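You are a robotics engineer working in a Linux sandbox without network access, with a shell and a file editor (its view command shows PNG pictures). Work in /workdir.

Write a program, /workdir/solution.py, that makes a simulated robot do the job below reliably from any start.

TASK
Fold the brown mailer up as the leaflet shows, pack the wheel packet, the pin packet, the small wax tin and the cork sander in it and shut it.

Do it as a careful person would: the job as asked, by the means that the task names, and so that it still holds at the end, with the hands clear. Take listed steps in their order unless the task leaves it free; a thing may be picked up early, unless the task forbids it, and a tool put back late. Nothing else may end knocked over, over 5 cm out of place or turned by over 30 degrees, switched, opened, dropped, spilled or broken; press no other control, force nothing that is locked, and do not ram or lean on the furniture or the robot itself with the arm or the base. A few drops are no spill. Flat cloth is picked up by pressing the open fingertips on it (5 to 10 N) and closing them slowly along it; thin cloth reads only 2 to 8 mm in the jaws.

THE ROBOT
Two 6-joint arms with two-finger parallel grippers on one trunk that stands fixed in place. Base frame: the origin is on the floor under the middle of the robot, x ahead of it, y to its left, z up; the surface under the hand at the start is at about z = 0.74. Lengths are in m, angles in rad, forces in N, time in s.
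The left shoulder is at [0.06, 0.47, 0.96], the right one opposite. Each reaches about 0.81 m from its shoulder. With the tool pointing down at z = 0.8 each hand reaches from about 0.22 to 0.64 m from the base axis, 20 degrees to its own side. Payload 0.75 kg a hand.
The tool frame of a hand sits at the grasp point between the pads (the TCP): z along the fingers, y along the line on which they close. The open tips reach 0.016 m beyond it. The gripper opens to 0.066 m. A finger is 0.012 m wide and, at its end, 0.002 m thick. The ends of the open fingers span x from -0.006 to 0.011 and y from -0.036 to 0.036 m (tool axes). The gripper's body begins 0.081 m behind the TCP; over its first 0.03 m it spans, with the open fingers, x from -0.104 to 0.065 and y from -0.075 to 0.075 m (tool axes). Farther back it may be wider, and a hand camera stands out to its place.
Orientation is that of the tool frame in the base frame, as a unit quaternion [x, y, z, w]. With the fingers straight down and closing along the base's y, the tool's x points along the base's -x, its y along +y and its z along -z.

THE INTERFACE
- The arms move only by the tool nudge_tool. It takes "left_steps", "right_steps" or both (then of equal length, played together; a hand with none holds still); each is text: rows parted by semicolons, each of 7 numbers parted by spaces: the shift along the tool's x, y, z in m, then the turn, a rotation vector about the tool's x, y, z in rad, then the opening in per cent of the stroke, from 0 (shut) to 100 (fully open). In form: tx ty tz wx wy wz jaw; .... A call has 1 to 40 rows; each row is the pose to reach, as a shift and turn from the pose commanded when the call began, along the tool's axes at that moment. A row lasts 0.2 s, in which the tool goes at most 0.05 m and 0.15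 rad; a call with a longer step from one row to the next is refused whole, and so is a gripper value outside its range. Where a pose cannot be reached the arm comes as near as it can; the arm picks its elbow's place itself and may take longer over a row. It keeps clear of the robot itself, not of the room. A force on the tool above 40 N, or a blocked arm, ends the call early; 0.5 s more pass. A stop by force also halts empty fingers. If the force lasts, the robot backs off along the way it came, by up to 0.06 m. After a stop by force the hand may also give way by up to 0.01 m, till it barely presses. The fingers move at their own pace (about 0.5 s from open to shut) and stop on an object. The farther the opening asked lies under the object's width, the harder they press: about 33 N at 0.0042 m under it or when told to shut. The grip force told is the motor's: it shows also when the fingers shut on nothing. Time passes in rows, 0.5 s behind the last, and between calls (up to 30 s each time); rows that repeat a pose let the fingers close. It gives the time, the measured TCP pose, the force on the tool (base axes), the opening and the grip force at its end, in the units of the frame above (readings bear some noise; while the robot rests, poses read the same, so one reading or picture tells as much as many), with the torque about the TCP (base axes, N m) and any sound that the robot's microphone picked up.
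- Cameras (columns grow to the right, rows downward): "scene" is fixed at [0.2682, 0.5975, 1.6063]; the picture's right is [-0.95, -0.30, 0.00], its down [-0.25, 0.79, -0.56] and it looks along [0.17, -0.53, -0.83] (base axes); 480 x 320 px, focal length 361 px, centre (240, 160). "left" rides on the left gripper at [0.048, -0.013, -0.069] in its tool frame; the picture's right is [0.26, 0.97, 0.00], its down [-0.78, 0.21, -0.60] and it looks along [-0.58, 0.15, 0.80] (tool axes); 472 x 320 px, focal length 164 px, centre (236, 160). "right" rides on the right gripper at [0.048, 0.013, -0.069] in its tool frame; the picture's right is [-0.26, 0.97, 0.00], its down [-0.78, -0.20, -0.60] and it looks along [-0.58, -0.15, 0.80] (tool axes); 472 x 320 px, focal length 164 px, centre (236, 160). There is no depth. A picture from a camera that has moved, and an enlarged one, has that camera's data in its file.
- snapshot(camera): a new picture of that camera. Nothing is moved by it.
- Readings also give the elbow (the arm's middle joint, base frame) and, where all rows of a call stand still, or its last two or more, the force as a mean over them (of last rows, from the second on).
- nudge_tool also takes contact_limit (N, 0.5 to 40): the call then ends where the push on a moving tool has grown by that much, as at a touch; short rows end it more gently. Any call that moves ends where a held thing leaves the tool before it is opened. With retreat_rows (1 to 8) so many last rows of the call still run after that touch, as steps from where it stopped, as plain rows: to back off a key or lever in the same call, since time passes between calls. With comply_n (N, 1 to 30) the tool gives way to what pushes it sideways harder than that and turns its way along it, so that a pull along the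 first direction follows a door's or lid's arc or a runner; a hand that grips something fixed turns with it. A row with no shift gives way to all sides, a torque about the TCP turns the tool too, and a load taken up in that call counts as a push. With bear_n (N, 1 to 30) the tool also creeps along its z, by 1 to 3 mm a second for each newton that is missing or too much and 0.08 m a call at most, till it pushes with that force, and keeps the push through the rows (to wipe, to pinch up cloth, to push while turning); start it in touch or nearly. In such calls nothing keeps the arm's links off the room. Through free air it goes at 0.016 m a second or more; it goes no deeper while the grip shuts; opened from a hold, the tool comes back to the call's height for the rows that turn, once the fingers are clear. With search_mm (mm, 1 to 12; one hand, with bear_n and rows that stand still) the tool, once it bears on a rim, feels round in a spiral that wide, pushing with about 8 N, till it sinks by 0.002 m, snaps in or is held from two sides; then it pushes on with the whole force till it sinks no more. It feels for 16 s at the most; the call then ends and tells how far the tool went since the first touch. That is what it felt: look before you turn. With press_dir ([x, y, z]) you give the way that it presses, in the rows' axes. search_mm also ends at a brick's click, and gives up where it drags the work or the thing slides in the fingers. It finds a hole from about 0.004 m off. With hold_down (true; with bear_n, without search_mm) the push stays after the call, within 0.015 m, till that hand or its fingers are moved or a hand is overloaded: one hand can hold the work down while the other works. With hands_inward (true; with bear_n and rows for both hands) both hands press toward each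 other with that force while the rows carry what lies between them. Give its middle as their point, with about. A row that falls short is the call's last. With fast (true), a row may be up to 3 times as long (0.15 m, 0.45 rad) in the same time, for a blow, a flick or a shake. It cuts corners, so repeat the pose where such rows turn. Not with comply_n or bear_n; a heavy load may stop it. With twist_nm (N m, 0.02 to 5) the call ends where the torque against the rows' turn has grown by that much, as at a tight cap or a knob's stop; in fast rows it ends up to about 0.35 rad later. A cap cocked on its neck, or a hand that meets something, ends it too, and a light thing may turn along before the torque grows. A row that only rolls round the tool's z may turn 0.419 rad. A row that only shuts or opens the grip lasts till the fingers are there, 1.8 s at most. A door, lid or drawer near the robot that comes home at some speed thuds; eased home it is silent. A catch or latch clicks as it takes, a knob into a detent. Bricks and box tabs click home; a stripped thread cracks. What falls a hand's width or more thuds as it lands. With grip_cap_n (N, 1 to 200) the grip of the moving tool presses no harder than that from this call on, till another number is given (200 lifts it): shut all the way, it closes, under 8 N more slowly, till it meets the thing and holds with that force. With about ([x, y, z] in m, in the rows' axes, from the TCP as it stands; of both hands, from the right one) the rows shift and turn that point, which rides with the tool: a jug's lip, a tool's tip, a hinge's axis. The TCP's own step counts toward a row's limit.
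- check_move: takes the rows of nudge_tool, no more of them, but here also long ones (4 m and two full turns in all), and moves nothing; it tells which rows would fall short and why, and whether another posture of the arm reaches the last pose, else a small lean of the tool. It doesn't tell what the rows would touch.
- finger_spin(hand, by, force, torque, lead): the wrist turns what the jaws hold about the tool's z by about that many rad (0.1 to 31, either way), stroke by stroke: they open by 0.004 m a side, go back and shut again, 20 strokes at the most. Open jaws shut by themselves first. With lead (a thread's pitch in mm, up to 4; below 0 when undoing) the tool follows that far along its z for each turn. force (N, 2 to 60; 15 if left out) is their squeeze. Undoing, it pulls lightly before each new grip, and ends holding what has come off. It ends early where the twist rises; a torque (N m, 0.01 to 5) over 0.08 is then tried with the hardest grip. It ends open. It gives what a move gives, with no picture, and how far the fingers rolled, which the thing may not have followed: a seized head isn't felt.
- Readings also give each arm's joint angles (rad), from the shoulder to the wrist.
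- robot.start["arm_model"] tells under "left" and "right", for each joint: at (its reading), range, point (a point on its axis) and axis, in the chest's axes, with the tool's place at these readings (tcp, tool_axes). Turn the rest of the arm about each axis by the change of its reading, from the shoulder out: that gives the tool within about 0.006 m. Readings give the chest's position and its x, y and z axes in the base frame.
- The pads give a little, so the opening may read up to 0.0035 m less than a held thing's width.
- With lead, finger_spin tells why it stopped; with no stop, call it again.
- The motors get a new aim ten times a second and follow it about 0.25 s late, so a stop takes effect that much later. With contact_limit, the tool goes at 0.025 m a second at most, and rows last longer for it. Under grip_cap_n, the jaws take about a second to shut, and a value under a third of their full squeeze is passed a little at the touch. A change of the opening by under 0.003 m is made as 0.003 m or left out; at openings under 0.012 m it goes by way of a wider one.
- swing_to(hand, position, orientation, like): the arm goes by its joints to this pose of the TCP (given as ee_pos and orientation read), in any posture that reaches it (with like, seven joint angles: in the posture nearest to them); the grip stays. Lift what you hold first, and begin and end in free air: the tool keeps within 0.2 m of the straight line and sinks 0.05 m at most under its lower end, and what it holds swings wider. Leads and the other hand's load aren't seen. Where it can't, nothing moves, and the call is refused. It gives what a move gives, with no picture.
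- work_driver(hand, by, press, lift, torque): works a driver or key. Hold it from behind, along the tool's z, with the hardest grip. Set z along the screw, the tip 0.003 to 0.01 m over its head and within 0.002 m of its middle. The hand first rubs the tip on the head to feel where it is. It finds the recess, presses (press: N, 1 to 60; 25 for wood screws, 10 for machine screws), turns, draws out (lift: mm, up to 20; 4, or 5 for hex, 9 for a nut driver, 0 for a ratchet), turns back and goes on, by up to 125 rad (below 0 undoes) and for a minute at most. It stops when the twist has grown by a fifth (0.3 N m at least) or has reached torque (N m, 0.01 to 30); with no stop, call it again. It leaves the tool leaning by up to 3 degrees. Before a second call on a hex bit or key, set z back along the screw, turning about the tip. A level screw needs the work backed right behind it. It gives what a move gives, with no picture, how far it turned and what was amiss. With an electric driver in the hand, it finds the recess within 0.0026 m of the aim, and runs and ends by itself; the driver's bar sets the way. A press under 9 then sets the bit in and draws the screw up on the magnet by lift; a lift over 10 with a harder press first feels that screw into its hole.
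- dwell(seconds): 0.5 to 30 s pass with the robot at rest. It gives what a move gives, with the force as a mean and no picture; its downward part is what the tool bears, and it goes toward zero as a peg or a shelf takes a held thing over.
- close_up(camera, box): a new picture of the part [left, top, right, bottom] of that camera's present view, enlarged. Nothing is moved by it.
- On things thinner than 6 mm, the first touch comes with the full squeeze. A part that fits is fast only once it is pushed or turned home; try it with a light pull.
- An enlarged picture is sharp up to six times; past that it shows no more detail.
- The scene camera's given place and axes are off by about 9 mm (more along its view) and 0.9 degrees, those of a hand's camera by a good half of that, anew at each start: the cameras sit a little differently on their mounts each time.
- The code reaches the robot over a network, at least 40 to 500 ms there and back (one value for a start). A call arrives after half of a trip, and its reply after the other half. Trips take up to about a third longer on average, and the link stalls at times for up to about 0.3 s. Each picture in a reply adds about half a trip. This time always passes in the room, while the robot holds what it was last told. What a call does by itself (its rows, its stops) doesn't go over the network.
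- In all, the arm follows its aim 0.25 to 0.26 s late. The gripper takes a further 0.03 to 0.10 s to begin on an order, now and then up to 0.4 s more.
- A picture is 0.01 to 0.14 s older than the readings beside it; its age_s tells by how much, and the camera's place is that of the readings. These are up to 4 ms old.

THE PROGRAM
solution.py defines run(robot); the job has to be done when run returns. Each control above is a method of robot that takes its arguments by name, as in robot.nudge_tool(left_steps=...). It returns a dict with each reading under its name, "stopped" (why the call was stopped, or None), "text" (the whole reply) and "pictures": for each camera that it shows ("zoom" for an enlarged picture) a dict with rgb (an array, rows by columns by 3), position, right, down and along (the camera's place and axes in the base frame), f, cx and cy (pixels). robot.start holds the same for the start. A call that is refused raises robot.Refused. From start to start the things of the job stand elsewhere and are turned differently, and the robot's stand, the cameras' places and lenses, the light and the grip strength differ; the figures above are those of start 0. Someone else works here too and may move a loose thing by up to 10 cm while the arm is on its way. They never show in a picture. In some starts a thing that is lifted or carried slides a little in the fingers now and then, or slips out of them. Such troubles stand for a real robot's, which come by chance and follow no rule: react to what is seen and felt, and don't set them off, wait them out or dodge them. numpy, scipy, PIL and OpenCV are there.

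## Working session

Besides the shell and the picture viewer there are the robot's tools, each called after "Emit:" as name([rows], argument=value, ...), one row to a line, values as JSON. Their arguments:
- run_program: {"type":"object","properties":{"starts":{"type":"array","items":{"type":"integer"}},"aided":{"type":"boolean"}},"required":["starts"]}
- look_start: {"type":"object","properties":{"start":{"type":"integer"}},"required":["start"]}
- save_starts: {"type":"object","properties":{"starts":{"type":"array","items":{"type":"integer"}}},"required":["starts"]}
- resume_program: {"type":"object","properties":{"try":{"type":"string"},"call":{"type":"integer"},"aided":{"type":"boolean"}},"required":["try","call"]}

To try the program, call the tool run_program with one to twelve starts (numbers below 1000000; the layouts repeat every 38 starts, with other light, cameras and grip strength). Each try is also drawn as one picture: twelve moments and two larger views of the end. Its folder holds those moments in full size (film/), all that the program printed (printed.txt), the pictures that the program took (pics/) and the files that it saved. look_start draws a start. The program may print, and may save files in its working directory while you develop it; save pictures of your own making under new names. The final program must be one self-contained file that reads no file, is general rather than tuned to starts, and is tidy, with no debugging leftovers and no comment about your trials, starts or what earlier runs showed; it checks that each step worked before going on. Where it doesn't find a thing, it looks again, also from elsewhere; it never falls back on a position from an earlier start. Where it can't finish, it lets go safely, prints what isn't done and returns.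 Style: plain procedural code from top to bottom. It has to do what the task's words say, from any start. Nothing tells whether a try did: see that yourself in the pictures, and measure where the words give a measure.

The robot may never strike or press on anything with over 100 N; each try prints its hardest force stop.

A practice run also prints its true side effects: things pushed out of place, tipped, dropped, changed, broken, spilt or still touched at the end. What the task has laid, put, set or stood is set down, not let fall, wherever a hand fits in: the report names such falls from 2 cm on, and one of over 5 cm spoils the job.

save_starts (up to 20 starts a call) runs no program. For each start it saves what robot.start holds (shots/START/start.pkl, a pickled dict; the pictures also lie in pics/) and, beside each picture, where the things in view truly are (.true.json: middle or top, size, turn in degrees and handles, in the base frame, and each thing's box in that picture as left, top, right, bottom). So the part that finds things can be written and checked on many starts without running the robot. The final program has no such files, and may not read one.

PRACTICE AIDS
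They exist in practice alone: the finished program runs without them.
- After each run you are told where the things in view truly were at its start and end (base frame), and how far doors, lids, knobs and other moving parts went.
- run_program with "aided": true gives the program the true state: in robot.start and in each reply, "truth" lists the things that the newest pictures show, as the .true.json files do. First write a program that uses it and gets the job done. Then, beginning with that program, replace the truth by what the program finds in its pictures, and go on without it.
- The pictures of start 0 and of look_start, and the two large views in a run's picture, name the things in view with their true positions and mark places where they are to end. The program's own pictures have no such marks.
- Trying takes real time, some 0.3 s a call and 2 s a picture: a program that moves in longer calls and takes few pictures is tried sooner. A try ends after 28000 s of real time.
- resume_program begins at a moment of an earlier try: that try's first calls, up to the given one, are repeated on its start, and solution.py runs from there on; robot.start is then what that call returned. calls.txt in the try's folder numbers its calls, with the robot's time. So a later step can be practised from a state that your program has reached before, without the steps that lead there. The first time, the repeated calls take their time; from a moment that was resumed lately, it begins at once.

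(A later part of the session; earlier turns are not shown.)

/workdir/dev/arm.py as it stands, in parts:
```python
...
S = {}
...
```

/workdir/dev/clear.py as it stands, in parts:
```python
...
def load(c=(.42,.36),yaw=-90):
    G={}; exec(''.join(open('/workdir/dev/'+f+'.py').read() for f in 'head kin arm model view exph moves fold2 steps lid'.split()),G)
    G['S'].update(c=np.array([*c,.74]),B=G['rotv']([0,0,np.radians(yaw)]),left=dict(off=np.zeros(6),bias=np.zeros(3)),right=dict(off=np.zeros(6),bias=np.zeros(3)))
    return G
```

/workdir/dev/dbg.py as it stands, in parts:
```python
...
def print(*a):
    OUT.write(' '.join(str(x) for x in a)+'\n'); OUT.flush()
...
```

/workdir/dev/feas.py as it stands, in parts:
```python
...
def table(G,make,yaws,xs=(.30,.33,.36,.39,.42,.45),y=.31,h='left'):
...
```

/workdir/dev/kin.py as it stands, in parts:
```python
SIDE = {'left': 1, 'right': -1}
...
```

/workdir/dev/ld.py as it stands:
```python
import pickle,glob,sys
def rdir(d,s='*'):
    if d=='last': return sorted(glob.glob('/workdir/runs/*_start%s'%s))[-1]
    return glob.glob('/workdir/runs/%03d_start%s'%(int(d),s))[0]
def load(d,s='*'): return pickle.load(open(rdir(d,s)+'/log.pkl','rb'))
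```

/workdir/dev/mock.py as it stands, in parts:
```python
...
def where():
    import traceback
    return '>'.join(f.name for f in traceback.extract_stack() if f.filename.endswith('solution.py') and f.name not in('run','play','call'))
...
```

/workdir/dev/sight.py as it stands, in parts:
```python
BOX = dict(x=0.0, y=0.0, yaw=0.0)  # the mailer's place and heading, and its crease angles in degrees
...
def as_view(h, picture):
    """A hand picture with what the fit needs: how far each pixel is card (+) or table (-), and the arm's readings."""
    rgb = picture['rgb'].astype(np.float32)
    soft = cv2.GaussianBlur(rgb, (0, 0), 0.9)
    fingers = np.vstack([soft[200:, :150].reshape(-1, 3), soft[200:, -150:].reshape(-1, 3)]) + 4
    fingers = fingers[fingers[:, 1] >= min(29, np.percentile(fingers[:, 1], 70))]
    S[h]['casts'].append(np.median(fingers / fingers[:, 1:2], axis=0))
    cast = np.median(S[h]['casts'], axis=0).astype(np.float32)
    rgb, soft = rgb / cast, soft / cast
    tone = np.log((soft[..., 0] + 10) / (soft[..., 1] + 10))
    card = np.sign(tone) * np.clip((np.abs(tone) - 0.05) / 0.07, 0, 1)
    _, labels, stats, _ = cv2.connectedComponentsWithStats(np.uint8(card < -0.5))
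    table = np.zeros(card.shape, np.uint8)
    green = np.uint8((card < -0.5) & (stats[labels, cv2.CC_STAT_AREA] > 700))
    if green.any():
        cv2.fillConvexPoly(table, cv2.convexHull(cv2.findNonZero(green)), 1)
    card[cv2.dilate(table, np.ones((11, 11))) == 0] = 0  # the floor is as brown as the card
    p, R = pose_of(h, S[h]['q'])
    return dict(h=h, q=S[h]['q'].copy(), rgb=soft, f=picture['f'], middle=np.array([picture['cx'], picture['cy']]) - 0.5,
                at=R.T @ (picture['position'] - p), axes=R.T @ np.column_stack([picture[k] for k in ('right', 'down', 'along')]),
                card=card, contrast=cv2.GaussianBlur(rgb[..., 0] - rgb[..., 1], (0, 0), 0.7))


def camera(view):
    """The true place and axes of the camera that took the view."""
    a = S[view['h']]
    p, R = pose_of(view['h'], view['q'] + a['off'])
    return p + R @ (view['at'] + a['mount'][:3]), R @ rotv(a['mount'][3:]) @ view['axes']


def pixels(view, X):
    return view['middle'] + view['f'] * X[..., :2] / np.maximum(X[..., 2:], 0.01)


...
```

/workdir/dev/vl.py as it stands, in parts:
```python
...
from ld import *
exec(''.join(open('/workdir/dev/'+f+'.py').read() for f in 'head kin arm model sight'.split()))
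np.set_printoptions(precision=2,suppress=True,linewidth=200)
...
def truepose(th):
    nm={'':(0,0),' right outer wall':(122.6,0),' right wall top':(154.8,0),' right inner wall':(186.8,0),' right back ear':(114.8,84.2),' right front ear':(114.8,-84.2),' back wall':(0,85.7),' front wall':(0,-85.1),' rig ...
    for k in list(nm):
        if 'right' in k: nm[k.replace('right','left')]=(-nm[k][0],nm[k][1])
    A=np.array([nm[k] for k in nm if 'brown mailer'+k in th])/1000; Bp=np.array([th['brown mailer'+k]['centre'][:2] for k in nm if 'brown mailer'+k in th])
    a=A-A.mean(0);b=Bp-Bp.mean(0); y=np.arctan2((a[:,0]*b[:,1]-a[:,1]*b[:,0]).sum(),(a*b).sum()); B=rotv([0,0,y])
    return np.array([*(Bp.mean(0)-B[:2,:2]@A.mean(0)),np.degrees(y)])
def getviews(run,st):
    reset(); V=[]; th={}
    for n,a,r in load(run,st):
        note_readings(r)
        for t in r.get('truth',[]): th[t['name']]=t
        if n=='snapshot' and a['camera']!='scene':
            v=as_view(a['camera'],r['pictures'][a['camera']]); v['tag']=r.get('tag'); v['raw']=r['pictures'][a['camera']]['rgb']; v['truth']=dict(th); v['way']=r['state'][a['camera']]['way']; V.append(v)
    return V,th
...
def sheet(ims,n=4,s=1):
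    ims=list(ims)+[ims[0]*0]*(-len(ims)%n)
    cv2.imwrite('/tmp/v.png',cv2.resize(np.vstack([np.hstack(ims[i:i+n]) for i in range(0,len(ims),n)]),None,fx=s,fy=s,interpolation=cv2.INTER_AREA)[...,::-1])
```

View /tmp/v.png

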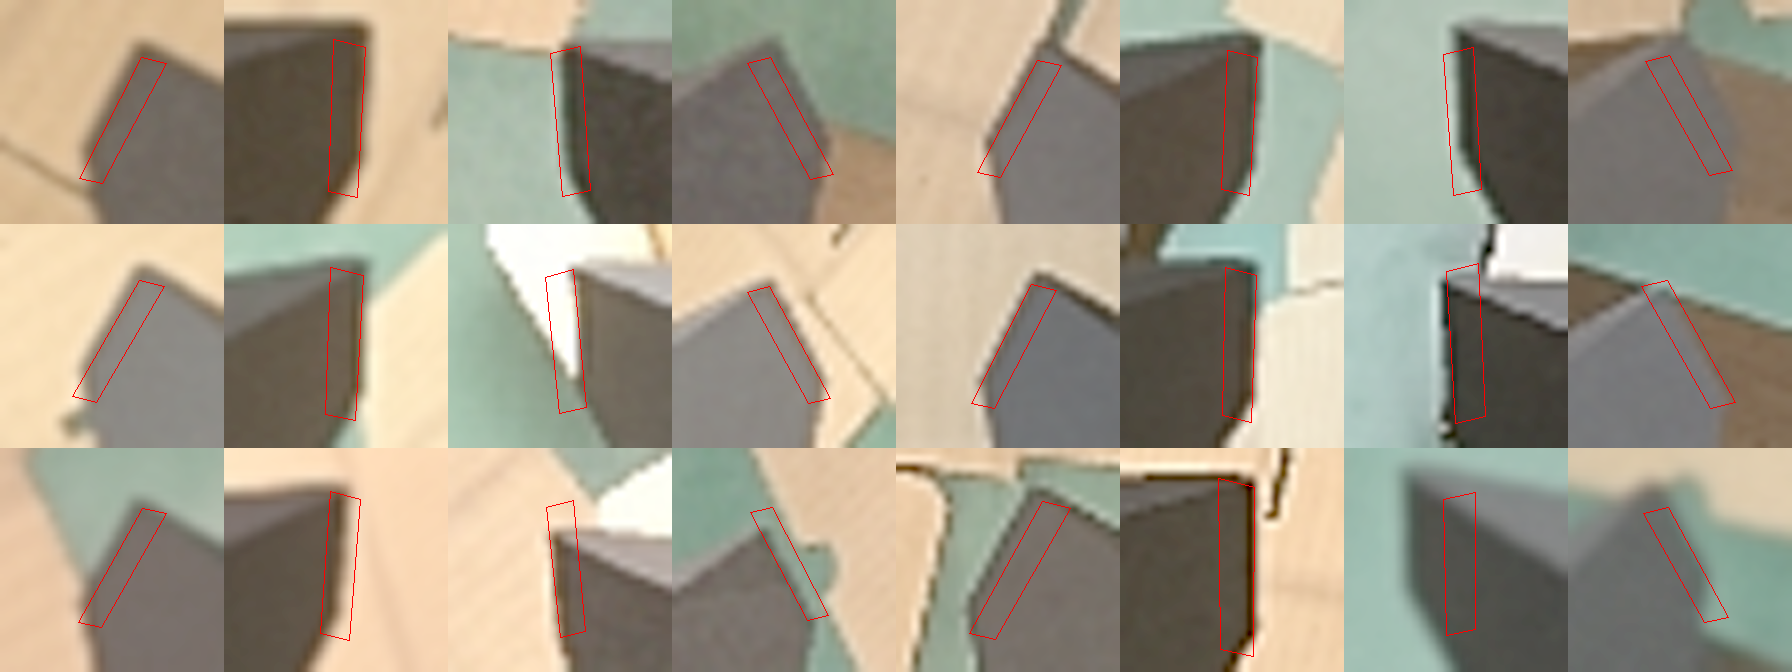

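```bash
cd /workdir
cat > /tmp/t4.py <<'E'
exec(open('/workdir/dev/vl.py').read())
CAL=pickle.load(open('/tmp/CAL.pkl','rb')); ims=[]
for st in (7,9,12,26,28,36):
    V,th=getviews(64,st); BOX.update(CAL[st][0])
    for h in SIDE: S[h]['off'],S[h]['mount']=CAL[st][1][h]
    c=np.array(th['goods board']['centre']); G=[v for v in V if v['h']=='right' and v['tag']!='cal']
    for v in (G+G)[:7]:
        g=np.arange(-130,130)/1000; X=np.stack(np.broadcast_arrays(c[0]-g[:,None],c[1]-g[None],.774),-1)
        at,ax=camera(v); px=pixels(v,(X-at)@ax).astype(np.float32)
        ims.append(cv2.remap(v['raw'],px[...,0],px[...,1],cv2.INTER_CUBIC))
print({k:th[k] for k in ('wheel packet','pin packet','small wax tin','cork sander')})
sheet(ims,7)
E
python3 /tmp/t4.py
```

```text
{'wheel packet': {'name': 'wheel packet', 'centre': [0.423, -0.206, 0.765], 'size': [0.052, 0.036, 0.018], 'yaw': -6.0, 'tilt': 0, 'foot_top_z': [0.756, 0.774]}, 'pin packet': {'name': 'pin packet', 'centre': [0.421, -0.278, 0.765], 'size': [0.056, 0.022, 0.018], 'yaw': 7.0, 'tilt': 0, 'foot_top_z': [0.756, 0.774]}, 'small wax tin': {'name': 'small wax tin', 'centre': [0.329, -0.206, 0.765], 'size': [0.04, 0.04, 0.017], 'yaw': -90.0, 'tilt': 0, 'foot_top_z': [0.756, 0.773]}, 'cork sander': {'name': 'cork sander', 'centre': [0.329, -0.278, 0.765], 'size': [0.048, 0.026, 0.018], 'yaw': -12.0, 'tilt': 0, 'foot_top_z': [0.756, 0.774]}}
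```

View /tmp/v.png

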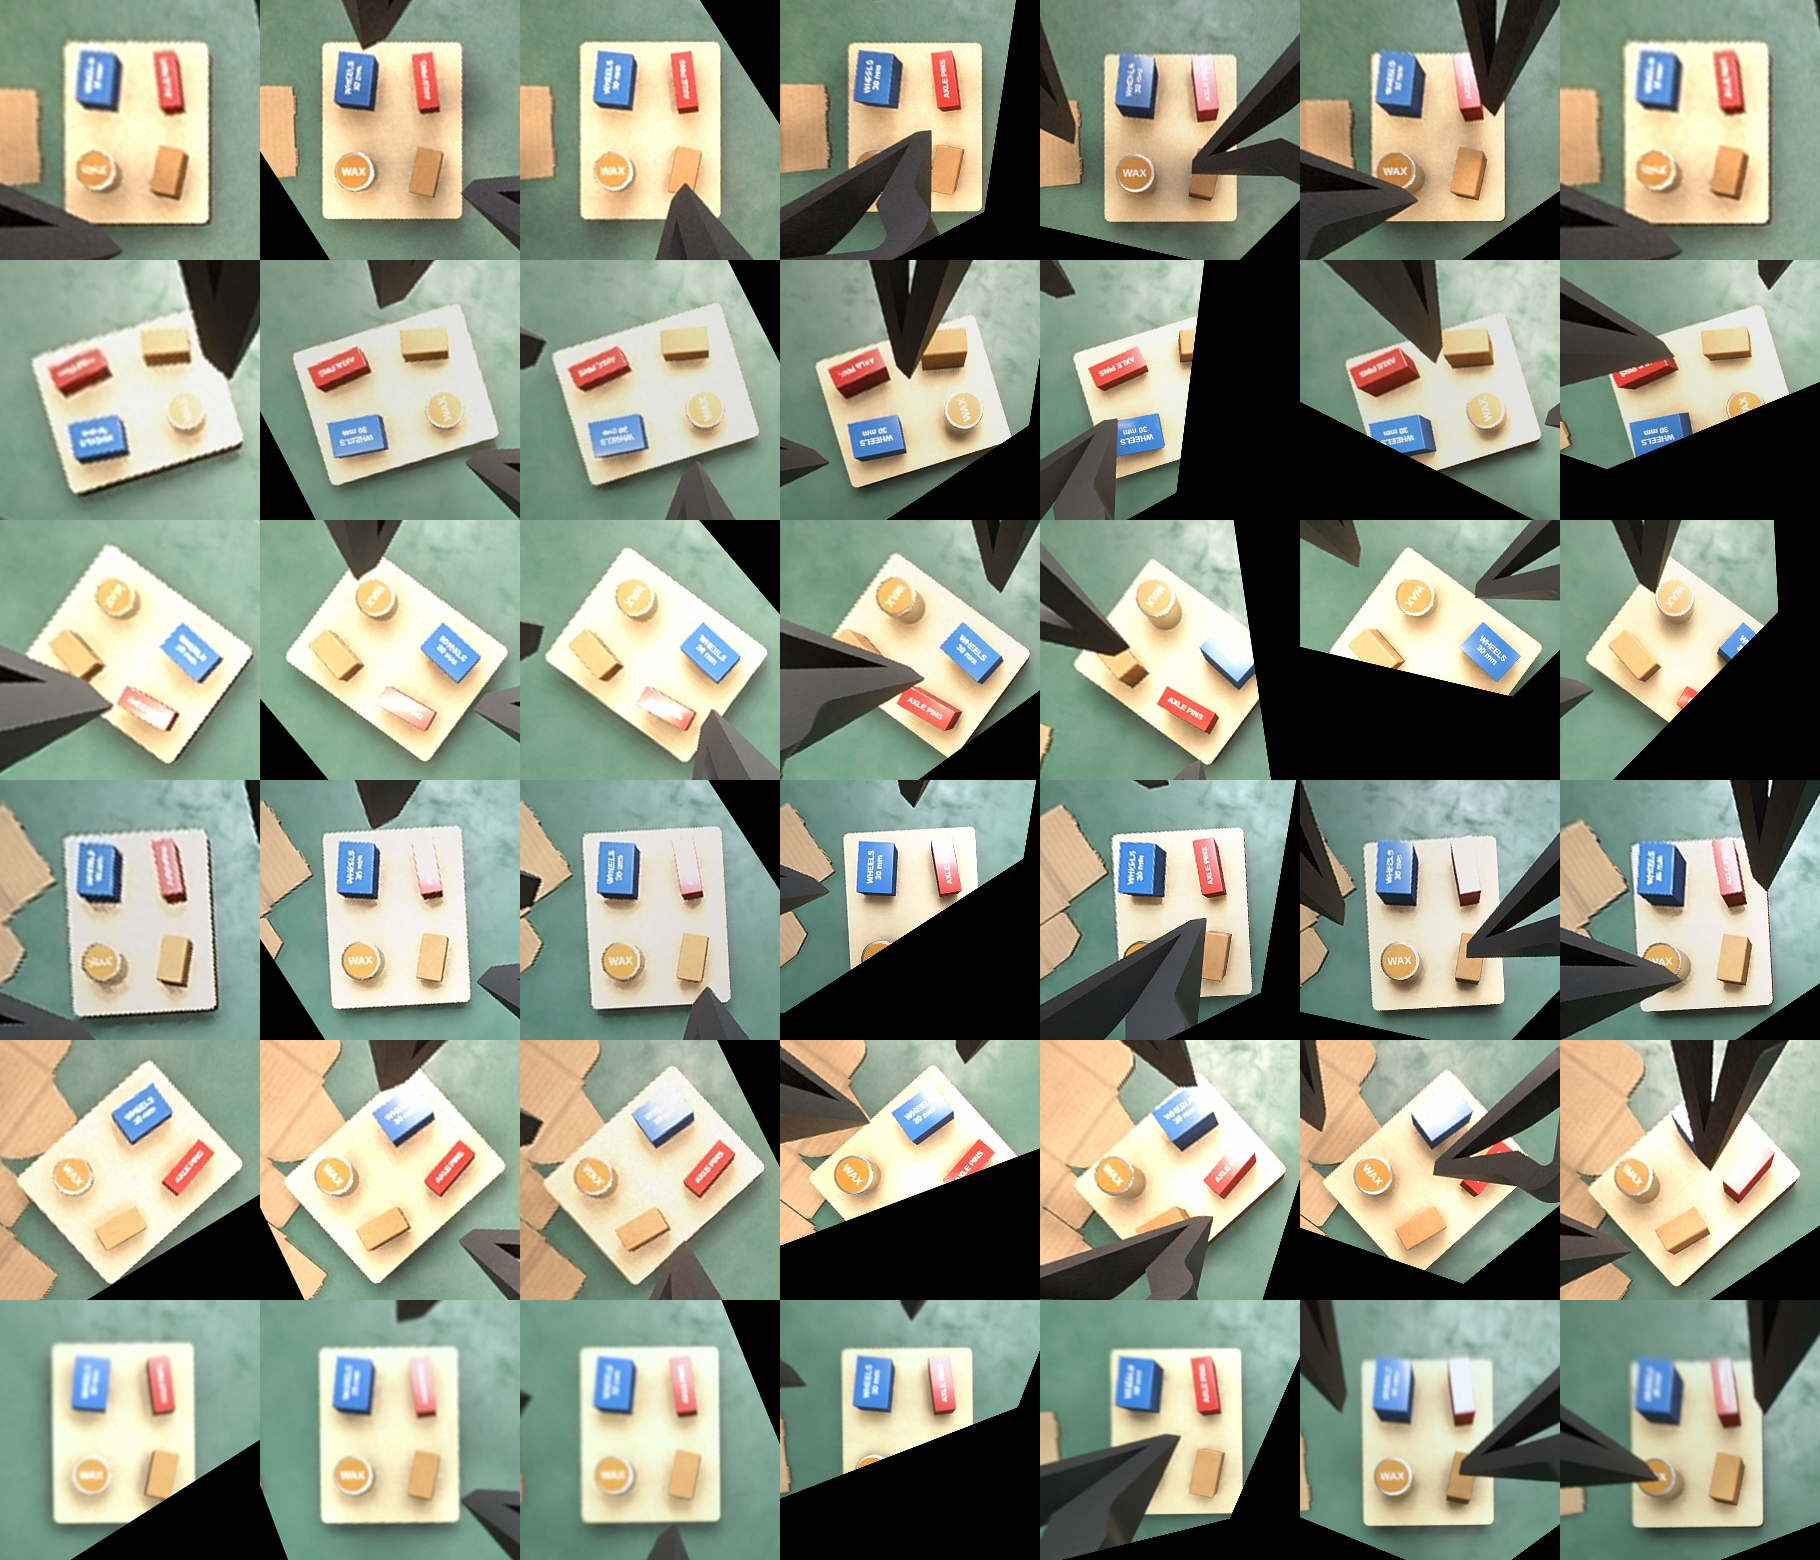

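```bash
cd /workdir; cat > dev/goods.py <<'E'


GOODS = {'small wax tin': (40, 40, 17), 'pin packet': (56, 22, 18), 'wheel packet': (52, 36, 18), 'cork sander': (48, 26, 18)}
BOARD = 0.016


def tint(view, name):
    """How much each pixel has the colour of this thing; nan where something dark hides the table."""
    r, g, b = np.log(view['rgb'] + 10).transpose(2, 0, 1)
    if name == 'wheel packet':
        like = (b - g) / 0.3
    elif name == 'pin packet':
        like = (r - g - np.abs(g - b)) / 0.4
    else:
        like = np.minimum(np.minimum(r - b, 2.2 * (g - b)), 8 * (r - g)) / 0.7
    like = np.clip(like, 0, 1) * view['table']
    return np.where(view['fingers'], np.nan, like).astype(np.float32)


def stencil(name, yaw, grain):
    """A filter that gives the mean over the thing's top face less the mean over a band round it."""
    x, y = np.meshgrid(*[np.arange(-int(38 / grain), int(38 / grain) + 1) * grain] * 2)
    c, s = np.cos(np.radians(yaw)), np.sin(np.radians(yaw))
    length, width, _ = GOODS[name]
    out = np.hypot(x, y) - 18 if length == width else np.maximum(np.abs(c * x + s * y) - length / 2, np.abs(c * y - s * x) - width / 2)
    face = np.clip(0.5 - out / grain, 0, 1)
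    band = np.clip(0.5 - (out - 6) / grain, 0, 1) - face
    face *= np.where(out > -6, 1, 0.4)
    return (face / face.sum() - band / band.sum()).astype(np.float32)


def match_thing(views, name, middle, radius, yaws, grain, skip=()):
    """The best match of the thing's top face in the level plane through middle: its score, place and heading."""
    steps = np.arange(-radius - 38, radius + 38.1, grain) / 1000
    X = middle + np.stack(np.broadcast_arrays(steps[None], steps[:, None], 0), -1)
    total, count = 0, 0
    for view in views:
        at, axes = camera(view)
        px = pixels(view, (X - at) @ axes).astype(np.float32)
        like = cv2.remap(tint(view, name), px[..., 0], px[..., 1], cv2.INTER_LINEAR, borderValue=np.nan)
        total, count = total + np.nan_to_num(like), count + ~np.isnan(like)
    plan = np.float32(total / np.maximum(count, 1))
    allowed = (np.abs(X - middle).max(-1) <= radius / 1000) & (X[..., 0] < 0.6)
    for place in skip:
        allowed &= np.linalg.norm((X - place)[..., :2], axis=-1) > 0.02
    scores = np.array([cv2.filter2D(plan, -1, stencil(name, yaw, grain)) * allowed for yaw in yaws])
    k, row, column = np.unravel_index(scores.argmax(), scores.shape)
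    return scores.max(), X[row, column], yaws[k]
E
python3 - <<'E'
s=open('/workdir/dev/sight.py').read()
s=s.replace("""    card[cv2.dilate(table, np.ones((11, 11))) == 0] = 0  # the floor is as brown as the card
""","""    table = cv2.dilate(table, np.ones((11, 11)))
    card *= table  # the floor is as brown as the card
    dark = (soft.max(2) < 0.6 * np.median(soft[..., 1][green > 0] if green.any() else 100)) & (np.ptp(np.log(soft + 10), axis=2) < 0.12)
""")
s=s.replace("card=card, contrast","card=card, table=table, fingers=dark, contrast")
open('/workdir/dev/sight.py','w').write(s)
s=open('/workdir/dev/vl.py').read().replace("model sight'","model sight goods'"); open('/workdir/dev/vl.py','w').write(s)
E
cat > /tmp/t4.py <<'E'
exec(open('/workdir/dev/vl.py').read())
CAL=pickle.load(open('/tmp/CAL.pkl','rb')); ims=[]
for st in (7,9,12,26,28,36):
    V,th=getviews(64,st); BOX.update(CAL[st][0]); e=np.array([BOX['x'],BOX['y']])-truepose(th)[:2]
    for h in SIDE: S[h]['off'],S[h]['mount']=CAL[st][1][h]
    G=[v for v in V if v['h']=='right' and v['tag']!='cal']; print(st,e*1000)
    for n in GOODS:
        t=np.array(th[n]['centre']); t0=time.time(); out=[]
        for VV in (G[:3],G):
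            s,p,y=match_thing(VV,n,np.array([.4,-.12,.774]),220,np.arange(0,180,15) if 'tin' not in n else [0],2)
            s2,p2,y2=match_thing(VV,n,np.array([.4,-.12,.774]),220,np.arange(0,180,15) if 'tin' not in n else [0],2,[p])
            s3,p3,y3=match_thing(VV,n,p-[0,0,.016],16,y+np.arange(-9,10,3),1)
            s,p,y=match_thing(VV,n,p,6,y+np.arange(-9,10,1.5),.5)
            out.append('%.2f next %.2f low %.2f err %s %5.1f'%(s,s2,s3,(p-t)[:2]*1000,(y-th[n]['yaw']+90)%180-90))
        print('  %-14s'%n,' | '.join(out))
E
python3 /tmp/t4.py
```

```text
7 [1.72 2.43]
  small wax tin  0.52 next 0.31 low 0.46 err [6.5 5. ]  81.0 | 0.46 next 0.29 low 0.39 err [6. 4.]  81.0
  pin packet     0.69 next 0.37 low 0.67 err [2.  2.5]   0.5 | 0.48 next 0.30 low 0.49 err [2.  2.5]   0.5
  wheel packet   0.70 next 0.28 low 0.54 err [3. 1.]   1.5 | 0.61 next 0.28 low 0.47 err [3. 1.]   1.5
  cork sander    0.37 next 0.32 low 0.36 err [4.5 2. ]   0.0 | 0.37 next 0.29 low 0.33 err [4.  1.5]   0.0
9 [ 1.43 -0.93]
  small wax tin  0.28 next 0.21 low 0.28 err [55. 24.] -26.0 | 0.25 next 0.20 low 0.27 err [50.  16.5] -26.0
  pin packet     0.59 next 0.26 low 0.48 err [-1.5 -3. ]  -3.0 | 0.53 next 0.25 low 0.48 err [-1.  -2.5]   0.0
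  wheel packet   0.73 next 0.31 low 0.60 err [ 0.5 -3. ]  -0.5 | 0.73 next 0.33 low 0.54 err [ 0.5 -2.5]  -0.5
  cork sander    0.38 next 0.29 low 0.38 err [-14.5   0.5] -27.5 | 0.34 next 0.28 low 0.37 err [-15.   0.] -27.5
12 [-0.56 -1.89]
  small wax tin  0.31 next 0.26 low 0.32 err [-0.5  1. ]  27.0 | 0.33 next 0.23 low 0.22 err [0.  0.5]  27.0
  pin packet     0.19 next 0.10 low 0.15 err [ 0. -3.]  -2.5 | 0.40 next 0.21 low 0.32 err [-0.5 -2.5]  -1.0
  wheel packet   0.74 next 0.32 low 0.64 err [-1. -1.]   0.0 | 0.68 next 0.28 low 0.57 err [-1. -1.]   0.0
  cork sander    0.32 next 0.28 low 0.27 err [-3. -8.]   3.0 | 0.26 next 0.25 low 0.21 err [ 48.  -43.5] -36.0
26 [-1.86 -0.21]
  small wax tin  0.43 next 0.26 low 0.41 err [-2.5  0.5]  78.0 | 0.45 next 0.27 low 0.37 err [-2.5  0.5]  78.0
  pin packet     0.27 next 0.18 low 0.25 err [-9. -2.]   0.5 | 0.27 next 0.19 low 0.30 err [-14.  -3.]   0.5
  wheel packet   0.60 next 0.25 low 0.45 err [-6. -4.]   1.5 | 0.56 next 0.27 low 0.44 err [-5.  -2.5]   0.0
  cork sander    0.33 next 0.30 low 0.31 err [-14.  71.]  25.5 | 0.34 next 0.31 low 0.29 err [-14.  71.]  25.5
28 [-0.19 -0.05]
  small wax tin  0.47 next 0.27 low 0.45 err [2. 2.] -51.0 | 0.51 next 0.27 low 0.35 err [2. 2.] -51.0
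  pin packet     0.79 next 0.37 low 0.71 err [-1.   0.5]   0.5 | 0.52 next 0.27 low 0.58 err [-1.  0.]   0.5
  wheel packet   0.46 next 0.22 low 0.46 err [-2.  -0.5]  -3.0 | 0.36 next 0.18 low 0.38 err [-2.5  0. ]  -4.5
  cork sander    0.38 next 0.34 low 0.34 err [-0.5 -1.5]   0.0 | 0.38 next 0.35 low 0.32 err [-0.5 -0.5]  -1.5
36 [-0.98  5.42]
  small wax tin  0.40 next 0.26 low 0.40 err [2.5 5.5]  81.0 | 0.41 next 0.26 low 0.34 err [1.5 5. ]  81.0
  pin packet     0.58 next 0.35 low 0.58 err [-2.5  6. ]   0.5 | 0.42 next 0.30 low 0.46 err [-2.5  5.5]   0.5
  wheel packet   0.73 next 0.30 low 0.62 err [-2.   3.5]   1.5 | 0.66 next 0.30 low 0.52 err [-2.  3.]   1.5
  cork sander    0.37 next 0.29 low 0.35 err [1.5 5. ]   1.5 | 0.34 next 0.29 low 0.34 err [0.5 4. ]   0.0
```

```bash
cd /workdir; cat > /tmp/t5.py <<'E'
exec(open('/workdir/dev/vl.py').read())
import warnings; warnings.simplefilter('ignore')
CAL=pickle.load(open('/tmp/CAL.pkl','rb')); rows=[[],[],[],[]]
for st in (7,9,12,26,28,36):
    V,th=getviews(64,st); BOX.update(CAL[st][0])
    for h in SIDE: S[h]['off'],S[h]['mount']=CAL[st][1][h]
    c=np.array(th['goods board']['centre']); G=[v for v in V if v['h']=='right' and v['tag']!='cal']
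    g=np.arange(-150,150)/1000; X=np.stack(np.broadcast_arrays(c[0]-g[:,None],c[1]-g[None],.774),-1); A=[];T=[]
    for v in G:
        at,ax=camera(v); px=pixels(v,(X-at)@ax).astype(np.float32)
        A.append(cv2.remap(np.where(v['fingers'][...,None],np.nan,v['rgb']).astype('f4'),px[...,0],px[...,1],cv2.INTER_LINEAR,borderValue=(np.nan,)*3))
        T.append(cv2.remap(tint(v,'cork sander'),px[...,0],px[...,1],cv2.INTER_LINEAR,borderValue=np.nan))
    f=lambda a:np.clip(np.nan_to_num(a),0,255).astype(np.uint8)
    rows[0].append(f(np.nanmedian(A,0))); rows[1].append(f(np.nanmedian(A[:3],0))); rows[2].append(f(np.nanmean(T,0)[...,None]*[255,255,255])); rows[3].append(f(A[4]))
sheet(sum(rows,[]),6)
E
python3 /tmp/t5.py
```

```text
(no output)
```

View /tmp/v.png

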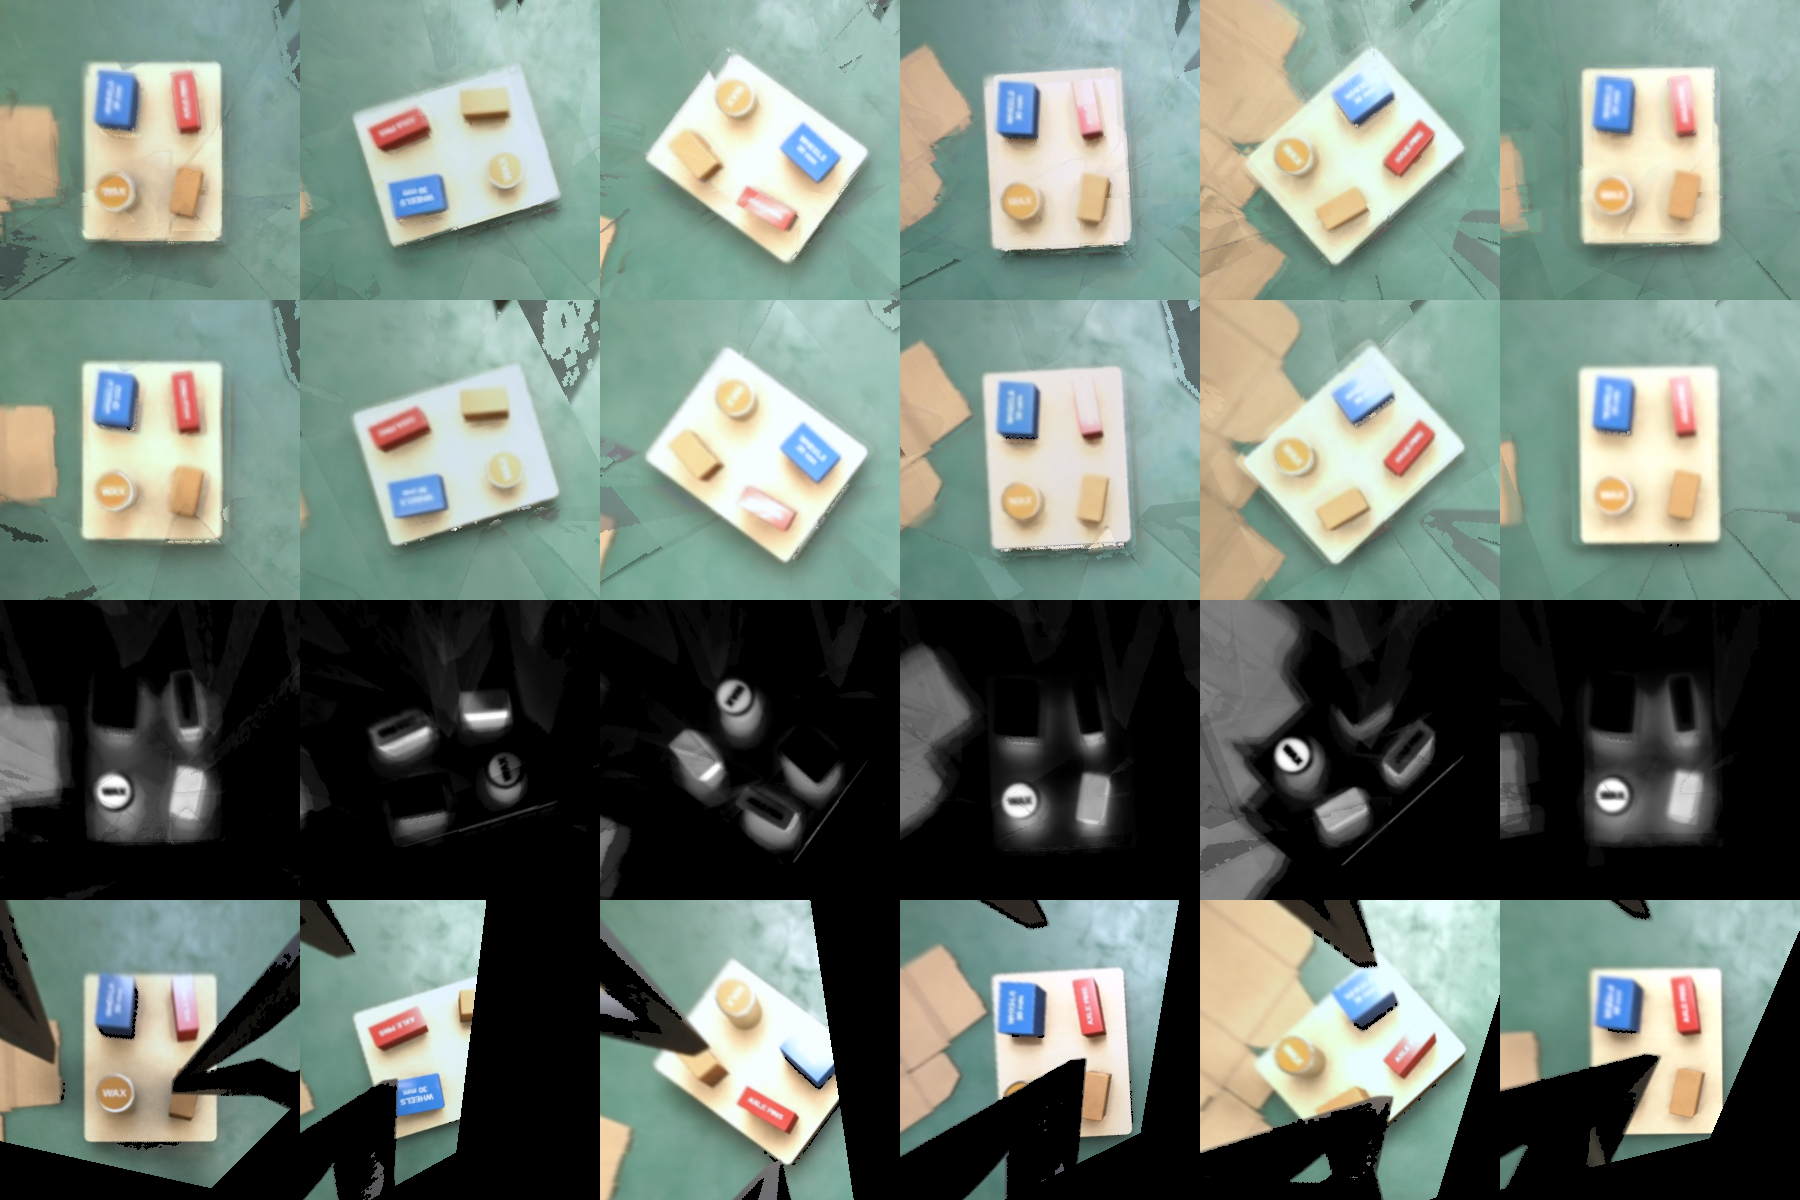

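```bash
cd /workdir; cat > dev/goods.py <<'E'


GOODS = {'small wax tin': (40, 40, 17), 'pin packet': (56, 22, 18), 'wheel packet': (52, 36, 18), 'cork sander': (48, 26, 18)}
BOARD = 0.016


def plan(views, name, X, grain):
    """The views laid onto the level grid X: the direction of edges (doubled, as complex numbers) and the thing's colour."""
    edges, colour, count = 0, 0, 0
    for view in views:
        at, axes = camera(view)
        px = pixels(view, (X - at) @ axes).astype(np.float32)
        rgb = cv2.remap(view['rgb'], px[..., 0], px[..., 1], cv2.INTER_LINEAR)
        shown = cv2.erode(cv2.remap(view['table'], px[..., 0], px[..., 1], cv2.INTER_NEAREST), np.ones((3, 3)))
        down, across = np.gradient(np.sqrt(rgb), grain, axis=(0, 1))
        slope = across + 1j * down
        edges = edges + shown * (slope ** 2).sum(2) / ((np.abs(slope) ** 2).sum(2) + 0.3 ** 2)
        r, g, b = np.log(rgb + 10).transpose(2, 0, 1)
        like = {'wheel packet': b - g, 'pin packet': r - g - np.abs(g - b)}.get(name, np.minimum(g - b, 2 * (r - g) + 0.1))
        colour, count = colour + shown * np.clip(like / 0.3, 0, 1), count + shown
    count = np.maximum(count, len(views) / 2)
    return edges / count, np.float32(colour / count)


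def match_thing(views, name, middle, radius, yaws, grain):
    """The best match of the thing's top face in the level plane through middle: its score, place and heading."""
    steps = np.arange(-radius - 34, radius + 34.1, grain) / 1000
    X = middle + np.stack(np.broadcast_arrays(steps[None], steps[:, None], 0), -1)
    edges, colour = plan(views, name, X, grain)
    allowed = (np.abs(X - middle).max(-1) <= radius / 1000) & (X[..., 0] < 0.6)
    length, width, _ = GOODS[name]
    grid = np.arange(-int(34 / grain), int(34 / grain) + 1) * grain
    best = 0, middle, yaws[0]
    for yaw in yaws if length != width else [0]:
        z = (grid[None] + 1j * grid[:, None]) * np.exp(-1j * np.radians(yaw))
        a, b = np.abs(z.real) - length / 2, np.abs(z.imag) - width / 2
        out, normal = (np.abs(z) - 18.5, z ** 2 / (np.abs(z) ** 2 + 1e-9)) if length == width else (np.maximum(a, b), np.sign(a - b))
        normal = normal * np.exp(2j * np.radians(yaw))
        score = np.clip(cv2.filter2D(colour, -1, (out < -3) / (out < -3).sum()) / 0.35, 0, 1) * allowed
        for side in ((a > b) & (z.real > 0), (a > b) & (z.real < 0), (a <= b) & (z.imag > 0), (a <= b) & (z.imag < 0)):
            rim = side * np.exp(-(out / max(1, grain)) ** 2)
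            kernel = rim * normal / rim.sum()
            fit = sum(cv2.filter2D(np.float32(part(edges)), -1, part(kernel)) for part in (np.real, np.imag))
            score = score * np.clip(fit + 0.05, 0, 1) ** 0.25
        if score.max() > best[0]:
            best = score.max(), X[np.unravel_index(score.argmax(), score.shape)], yaw
    return best
E
python3 - <<'E'
s=open('/workdir/dev/sight.py').read()
s=s.replace("""    dark = (soft.max(2) < 0.6 * np.median(soft[..., 1][green > 0] if green.any() else 100)) & (np.ptp(np.log(soft + 10), axis=2) < 0.12)
""","")
s=s.replace("table=table, fingers=dark,","table=table,").replace("rgb=soft,","rgb=cv2.GaussianBlur(rgb, (0, 0), 0.6),")
open('/workdir/dev/sight.py','w').write(s)
E
cat > /tmp/t4.py <<'E'
exec(open('/workdir/dev/vl.py').read())
CAL=pickle.load(open('/tmp/CAL.pkl','rb')); ims=[]
for st in (7,9,12,26,28,36):
    V,th=getviews(64,st); BOX.update(CAL[st][0]); e=np.array([BOX['x'],BOX['y']])-truepose(th)[:2]
    for h in SIDE: S[h]['off'],S[h]['mount']=CAL[st][1][h]
    G=[v for v in V if v['h']=='right' and v['tag']!='cal']; print(st,e*1000)
    for n in GOODS:
        t=np.array(th[n]['centre']); t0=time.time(); out=[]
        for VV in (G[:3],G):
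            s0,p,y=match_thing(VV,n,np.array([.4,-.12,.774]),220,np.arange(0,180,10),2)
            s2=max(match_thing(VV,n,np.array([*th[m]['centre'][:2],.774]),20,np.arange(0,180,10),2)[0] for m in GOODS if m!=n)
            s3,p3,y3=match_thing(VV,n,p-[0,0,.016],16,y+np.arange(-9,10,3),1)
            s,p,y=match_thing(VV,n,p,6,y+np.arange(-9,10,1.5),1)
            out.append('%.2f other %.2f fine %.2f low %.2f err %s %5.1f'%(s0,s2,s,s3,(p-t)[:2]*1000,(y-th[n]['yaw']+90)%180-90 if 'tin' not in n else 0))
        print('  %-14s'%n,' | '.join(out),'%.1fs'%(time.time()-t0))
E
python3 /tmp/t4.py
```

```text
7 [1.72 2.43]
  small wax tin  0.73 other 0.29 fine 0.79 low 0.78 err [5. 1.]   0.0 | 0.62 other 0.24 fine 0.67 low 0.64 err [5. 2.]   0.0 0.3s
  pin packet     0.64 other 0.01 fine 0.75 low 0.66 err [5. 3.]   1.5 | 0.62 other 0.01 fine 0.73 low 0.48 err [4. 3.]   1.5 2.7s
  wheel packet   0.76 other 0.01 fine 0.84 low 0.78 err [4. 2.]   0.5 | 0.73 other 0.08 fine 0.81 low 0.58 err [4. 2.]   0.5 2.7s
  cork sander    0.50 other 0.30 fine 0.63 low 0.54 err [4. 3.]  -1.0 | 0.50 other 0.28 fine 0.58 low 0.46 err [5. 3.]   0.5 2.7s
9 [ 1.43 -0.93]
  small wax tin  0.38 other 0.03 fine 0.45 low 0.50 err [-1. -1.]   0.0 | 0.48 other 0.21 fine 0.61 low 0.49 err [-1.  0.]   0.0 0.3s
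  pin packet     0.72 other 0.00 fine 0.84 low 0.72 err [ 1. -3.]   1.5 | 0.63 other 0.00 fine 0.74 low 0.54 err [ 0. -2.]   1.5 2.7s
  wheel packet   0.76 other 0.04 fine 0.83 low 0.74 err [ 0. -2.]   0.5 | 0.73 other 0.03 fine 0.81 low 0.50 err [ 1. -2.]   0.5 2.8s
  cork sander    0.53 other 0.40 fine 0.65 low 0.55 err [-1. -1.]   0.5 | 0.52 other 0.37 fine 0.64 low 0.44 err [-1. -1.]  -0.5 2.7s
12 [-0.56 -1.89]
  small wax tin  0.70 other 0.30 fine 0.78 low 0.73 err [-2.  0.]   0.0 | 0.69 other 0.24 fine 0.78 low 0.56 err [-2.  0.]   0.0 0.3s
  pin packet     0.33 other 0.01 fine 0.40 low 0.26 err [ 1. -1.]  -2.5 | 0.60 other 0.01 fine 0.72 low 0.51 err [ 0. -1.]  -1.0 2.7s
  wheel packet   0.76 other 0.04 fine 0.87 low 0.78 err [-1.  0.]  -1.0 | 0.71 other 0.02 fine 0.83 low 0.60 err [-1.  0.]  -1.0 2.7s
  cork sander    0.56 other 0.27 fine 0.66 low 0.66 err [ 0. -1.]  -0.5 | 0.48 other 0.26 fine 0.57 low 0.43 err [-1. -2.]  -0.5 2.8s
26 [-1.86 -0.21]
  small wax tin  0.71 other 0.19 fine 0.80 low 0.77 err [-3.  0.]   0.0 | 0.58 other 0.15 fine 0.66 low 0.55 err [-3.  0.]   0.0 0.3s
  pin packet     0.37 other 0.01 fine 0.46 low 0.36 err [-4.  0.]   1.5 | 0.47 other 0.01 fine 0.59 low 0.30 err [-3.  0.]   1.5 2.7s
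  wheel packet   0.79 other 0.03 fine 0.86 low 0.83 err [-4. -1.]   0.0 | 0.76 other 0.07 fine 0.84 low 0.57 err [-3. -1.]   0.0 2.8s
  cork sander    0.53 other 0.33 fine 0.62 low 0.68 err [-2. -1.]   0.5 | 0.48 other 0.26 fine 0.56 low 0.52 err [-3. -1.]  -1.0 2.7s
28 [-0.19 -0.05]
  small wax tin  0.70 other 0.25 fine 0.79 low 0.71 err [0. 2.]   0.0 | 0.72 other 0.22 fine 0.80 low 0.62 err [1. 2.]   0.0 0.3s
  pin packet     0.78 other 0.00 fine 0.85 low 0.75 err [0. 1.]  -0.5 | 0.61 other 0.00 fine 0.70 low 0.50 err [1. 0.]  -0.5 2.8s
  wheel packet   0.57 other 0.00 fine 0.64 low 0.52 err [0. 1.]  -0.5 | 0.44 other 0.02 fine 0.53 low 0.35 err [1. 1.]  -0.5 2.7s
  cork sander    0.57 other 0.31 fine 0.70 low 0.55 err [0. 0.]   0.0 | 0.51 other 0.30 fine 0.64 low 0.40 err [1. 0.]   0.0 2.7s
36 [-0.98  5.42]
  small wax tin  0.66 other 0.26 fine 0.74 low 0.76 err [0. 5.]   0.0 | 0.55 other 0.26 fine 0.63 low 0.59 err [0. 3.]   0.0 0.3s
  pin packet     0.46 other 0.00 fine 0.57 low 0.52 err [0. 6.]   0.0 | 0.51 other 0.00 fine 0.60 low 0.38 err [0. 5.]   0.0 2.8s
  wheel packet   0.72 other 0.02 fine 0.80 low 0.80 err [-1.  4.]   2.0 | 0.70 other 0.05 fine 0.78 low 0.62 err [-1.  3.]   0.5 2.8s
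  cork sander    0.51 other 0.30 fine 0.63 low 0.65 err [1. 5.]   0.5 | 0.51 other 0.27 fine 0.58 low 0.50 err [1. 4.]   2.0 2.7s
```

```bash
cd /workdir
ls runs/054_start36 | head -20; grep -h "cut short" runs/*/out.txt | cut -c1-150 | sed 's/[0-9.]\+/N/g' | sort | uniq -c | sort -rn | head; grep -h SOUND runs/*/out.txt | sort | uniq -c | head; grep -n "carried\|gripped\|held" runs/054_start36/out.txt | cut -c1-130; grep -h "step\| A " runs/040_start36/out.txt runs/044_start36/out.txt| cut -c1-150 | head -24
```

```text
calls.txt
film
film.png
log.pkl
out.txt
pics
printed.txt
solution.py
     30 move cut short: out of reach, approached as far as the arm can: row N (row N: the arm would meet the robot's body; short by N m and N rad)
     19 move cut short: stopped in row N (left hand): the held thing left the tool; the commanded pose is now the measured one
     13 move cut short: out of reach, approached as far as the arm can: row N (row N: the arm would meet the other arm; short by N m and N rad)
      5 move cut short: stopped in row N (left hand): the force on the tool passed its limit at N N (the readings are from after the stop); the commanded pos
      4 move cut short: chest axes: [[N, N, N], [N, N, N], [N, N, N]]
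      1 move cut short: stopped in row N (right hand): the force on the tool passed its limit at N N (the readings are from after the stop); the commanded po
      2    SOUND heard: click, click
1:#14 gripped l [-89.4 -16.9  32.6] F [ 1. -2.  6.] g8.5 | box [4. 1. 1.] -125.0 0 back=88 earBL=90 earFL=90 front=90 innerL=88 ou
2:#15 carried l [-89.9 -18.5  32.9] F [7. 1. 2.] g8.5 | box [-4. -0.  2.] 146.0 0 back=88 earBL=90 earFL=90 front=90 innerL=88 out
3:#16 carried l [-90.5 -20.3  35.8] F [-4. -7. -2.] g8.5 | box [-2. -6.  2.] 76.0 1 back=88 earBL=90 earFL=90 front=90 innerL=88 o
4:#33 held r [-79.2 -15.9  61. ] F [-8.  1. 15.] g50.0 | box [1. 0. 1.] 76.0 0 back=88 earBL=90 earFL=90 earFR=-21 front=90 innerL
5:#35 held l [121.7 -85.5 152.6] F [-0. -3. -1.] g36.5 | box [0. 0. 1.] 76.0 0 back=88 earBL=90 earFR=-21 front=90 innerL=87 outer
14:#63 gripped l [-30.4 -59.2  45.8] F [-5. -7.  0.] g2.7 | box [-21.  -4.   2.] 76.0 1 back=89 earBL=90 earBR=86 earFR=89 front=9
18:#80 held r [-78.5 -13.8  60.2] F [-6.  2. 13.] g50.3 | box [ 1. -1.  1.] 76.0 0 back=89 earBL=90 earFR=88 front=90 innerL=86 in
28:move cut short: stopped in row 7 (left hand): the held thing left the tool; the commanded pose is now the measured one
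   step 3.1
      A [-144.3   81.8   -1.1] B [-82.   81.1   1.9] [ 2. -0. 12.] g62.4 
      A [-132.4   80.7   32.4] B [-85.8  80.9   2.1] [-3. -3. 14.] g55.6 earBL=40
   step 2.7
      A [-140.5   79.4   -0.4] B [-82.5  79.8   1.6] [-2. -6. 15.] g58.0 earBL=15
      A [-128.5   78.    32.1] B [-91.5  78.3   2.3] [-1. -2. 14.] g47.5 earBL=56
   step 3.4
      A [-146.1  -79.4   -1.7] B [-82.1 -78.8   0.9] [-0. -6. 26.] g64.1 back=77 earBL=2 earFL=1
      A [-130.6  -77.8   33.5] B [-84.6 -77.8   2.4] [ 4. -6. 16.] g55.6 back=76 earBL=2 earFL=13
   step 3.6
      A [-144.2  -78.2   -1.8] B [-82.9 -78.2   1.1] [ 4. -4. 12.] g61.3 back=76 earBL=2 earFL=13
      A [-122.9  -78.2   36.8] B [-82.3 -77.    2.6] [ 3. -5. 12.] g53.1 back=76 earBL=2 earFL=63
   step 3.4
      A [-216.     3.8   -0.6] B [-152.9    3.5    2.2] [ 1.  2. 11.] g63.1 topL=1
      A [-201.7    2.9   33. ] B [-154.9    3.     2.4] [ 1. -1. 15.] g56.0 innerL=-1 topL=1
   step 3.6
      A [-216.     0.5   -1. ] B [-153.     1.3    2. ] [ 3. -2. 24.] g63.0 innerL=-1 topL=3
      A [-193.5    3.4   36.1] B [-151.4    3.5    2.2] [ 2. -0. 16.] g54.0 innerL=-1 topL=2
   step 3.2
      A [-216.1    4.9   -0.3] B [-154.     4.7    2. ] [ 1. -1. 23.] g62.2 innerL=-1 topL=2
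      A [-193.1    3.4   35.9] B [-151.9    3.3    2.4] [ 2. -1. 15.] g53.1 innerL=-1 topL=3
   step 2.8
      A [-216.1   -0.1    0.4] B [-154.8   -0.5    2.4] [ 2. -1. 11.] g61.3 innerL=-1 topL=3
      A [-199.6   -0.1   40.3] B [-153.3    0.3    2.8] [ 2.  0. 13.] g59.6 innerL=17 topL=26
```

```bash
cd /workdir; for r in 048 052 054 060 063; do echo "== $r"; sed -n '/^def run/,$p' runs/${r}_start36/solution.py | cut -c1-220 | grep -v "setup\|try:\|finally\|save()\|except"; done; grep -c "robot's body" runs/*/out.txt | grep -v ":0"; grep -h -B1 "robot's body" runs/0[3-6]*/out.txt | cut -c1-170 | head -12
```

```text
== 048
def run(robot):
        S['angles']={'back':75,'front':81,'earBL':83,'earFL':87}
        swing('left',W(-200,0,180),toward(0,30))
        nudge_back(-1); pic()
        swing('left',W(-200,0,180),toward(0,30))
        park(); locate()
        tip_over(-1,88)
        go('left',aim('left')[0]+UP*.08); swing('left',W(-150,-30,200),radial('left',W(-150,-30,200),0))
        hold_down((188,0)); locate(); pic(); rep('start')
        wrap(-1,1,12,-8)
== 052
def run(robot):
        S['angles']={'back':80,'front':88,'earBL':85,'earFL':85,**chain(-1,35,0,0)}
        h='left'; go(h,aim(h)[0]+UP*.1); swing(h,W(-150,-70,190),wrap_pose(-1,*WRAP[0])[1])
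        hold_down((188,0)); snap('scene'); locate()
        wrap(-1)
== 054
def run(robot):
        S['angles']={'back':89,'front':88,'earBL':90,'earFL':90,'earBR':-10,'earFR':-20,**chain(-1,90,90,90)}
        h='left'
        park()
        move_by_wall(-1,[((.43,.30),-215),((.38,.24),75)])
        swing(h,W(120,-90,150),upright(aim(h)[1])); snap('scene'); locate()
        hold_wall(-1); snap('scene'); locate(); look('held',0)
        ears(1,88,88,-1); look('ears',60)
        park(); tip_over(1,88,1,None); swing(h,W(120,-90,150),upright(aim(h)[1])); snap('scene'); locate()
        hold_wall(-1); snap('scene'); locate(); wrap(1); press_top(1); park()
== 060
def run(robot):
        S['angles']={'back':90,'front':90,'earBL':90,'earFL':90,'earBR':90,'earFR':90,**chain(-1,90,90,90),**chain(1,90,90,90)}
        h='left'
        go(h,aim(h)[0]+UP*.05+D(.08,-.04,0))
        hold_wall(-1); snap('scene'); locate(); fold_wing(1,(-1,-1)); pic(0); rep('wing'); park(); snap('scene'); locate()
        move_by_wall(-1,[((.43,.28),-30),((.41,.24),-95)]); snap('scene'); locate(); rep('turned')
        swing(h,W(-150,-90,160),radial(h,W(-150,-90,160),0))
        hold_wall(1); snap('scene'); locate(); fold_wing(-1,(-1,-1)); pic(0); rep('wing')
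== 063
def run(robot):
        h='left'
        away(h,UP*.07); look('free',0); locate()
        P=W(0,-38,62); R=frame(tl((0,1),5),D(1,0,0)); R=best(h,P,R[:,2],R[:,1])
        swing(h,P+UP*.08,R,60); go(h,P+UP*.04,learn=True)
        follow(h,[(P+UP*z,R,60) for z in np.arange(.036,.001,-.003)]); rep('down')
        bear(h,[(*aim(h),60)]*8,10); look('pressed',0)
        away(h,UP*.08); settle(h); look('off',0)
        call('dwell',seconds=20); look('later',0)
runs/024_start36/out.txt:2
runs/027_start36/out.txt:15
runs/029_start36/out.txt:12
runs/039_start36/out.txt:1
#54 up l [-0.  -9.8 20.9] F [-18.  -2.  26.] g0.0 | box [-1.  0.  1.] -74.0 0 back=79 earBR=-8 earFL=-59 earFR=-57 front=158 lid=-47
move cut short: out of reach, approached as far as the arm can: row 14 (row 14: the arm would meet the robot's body; short by 0.005 m and 0.017 rad)
```

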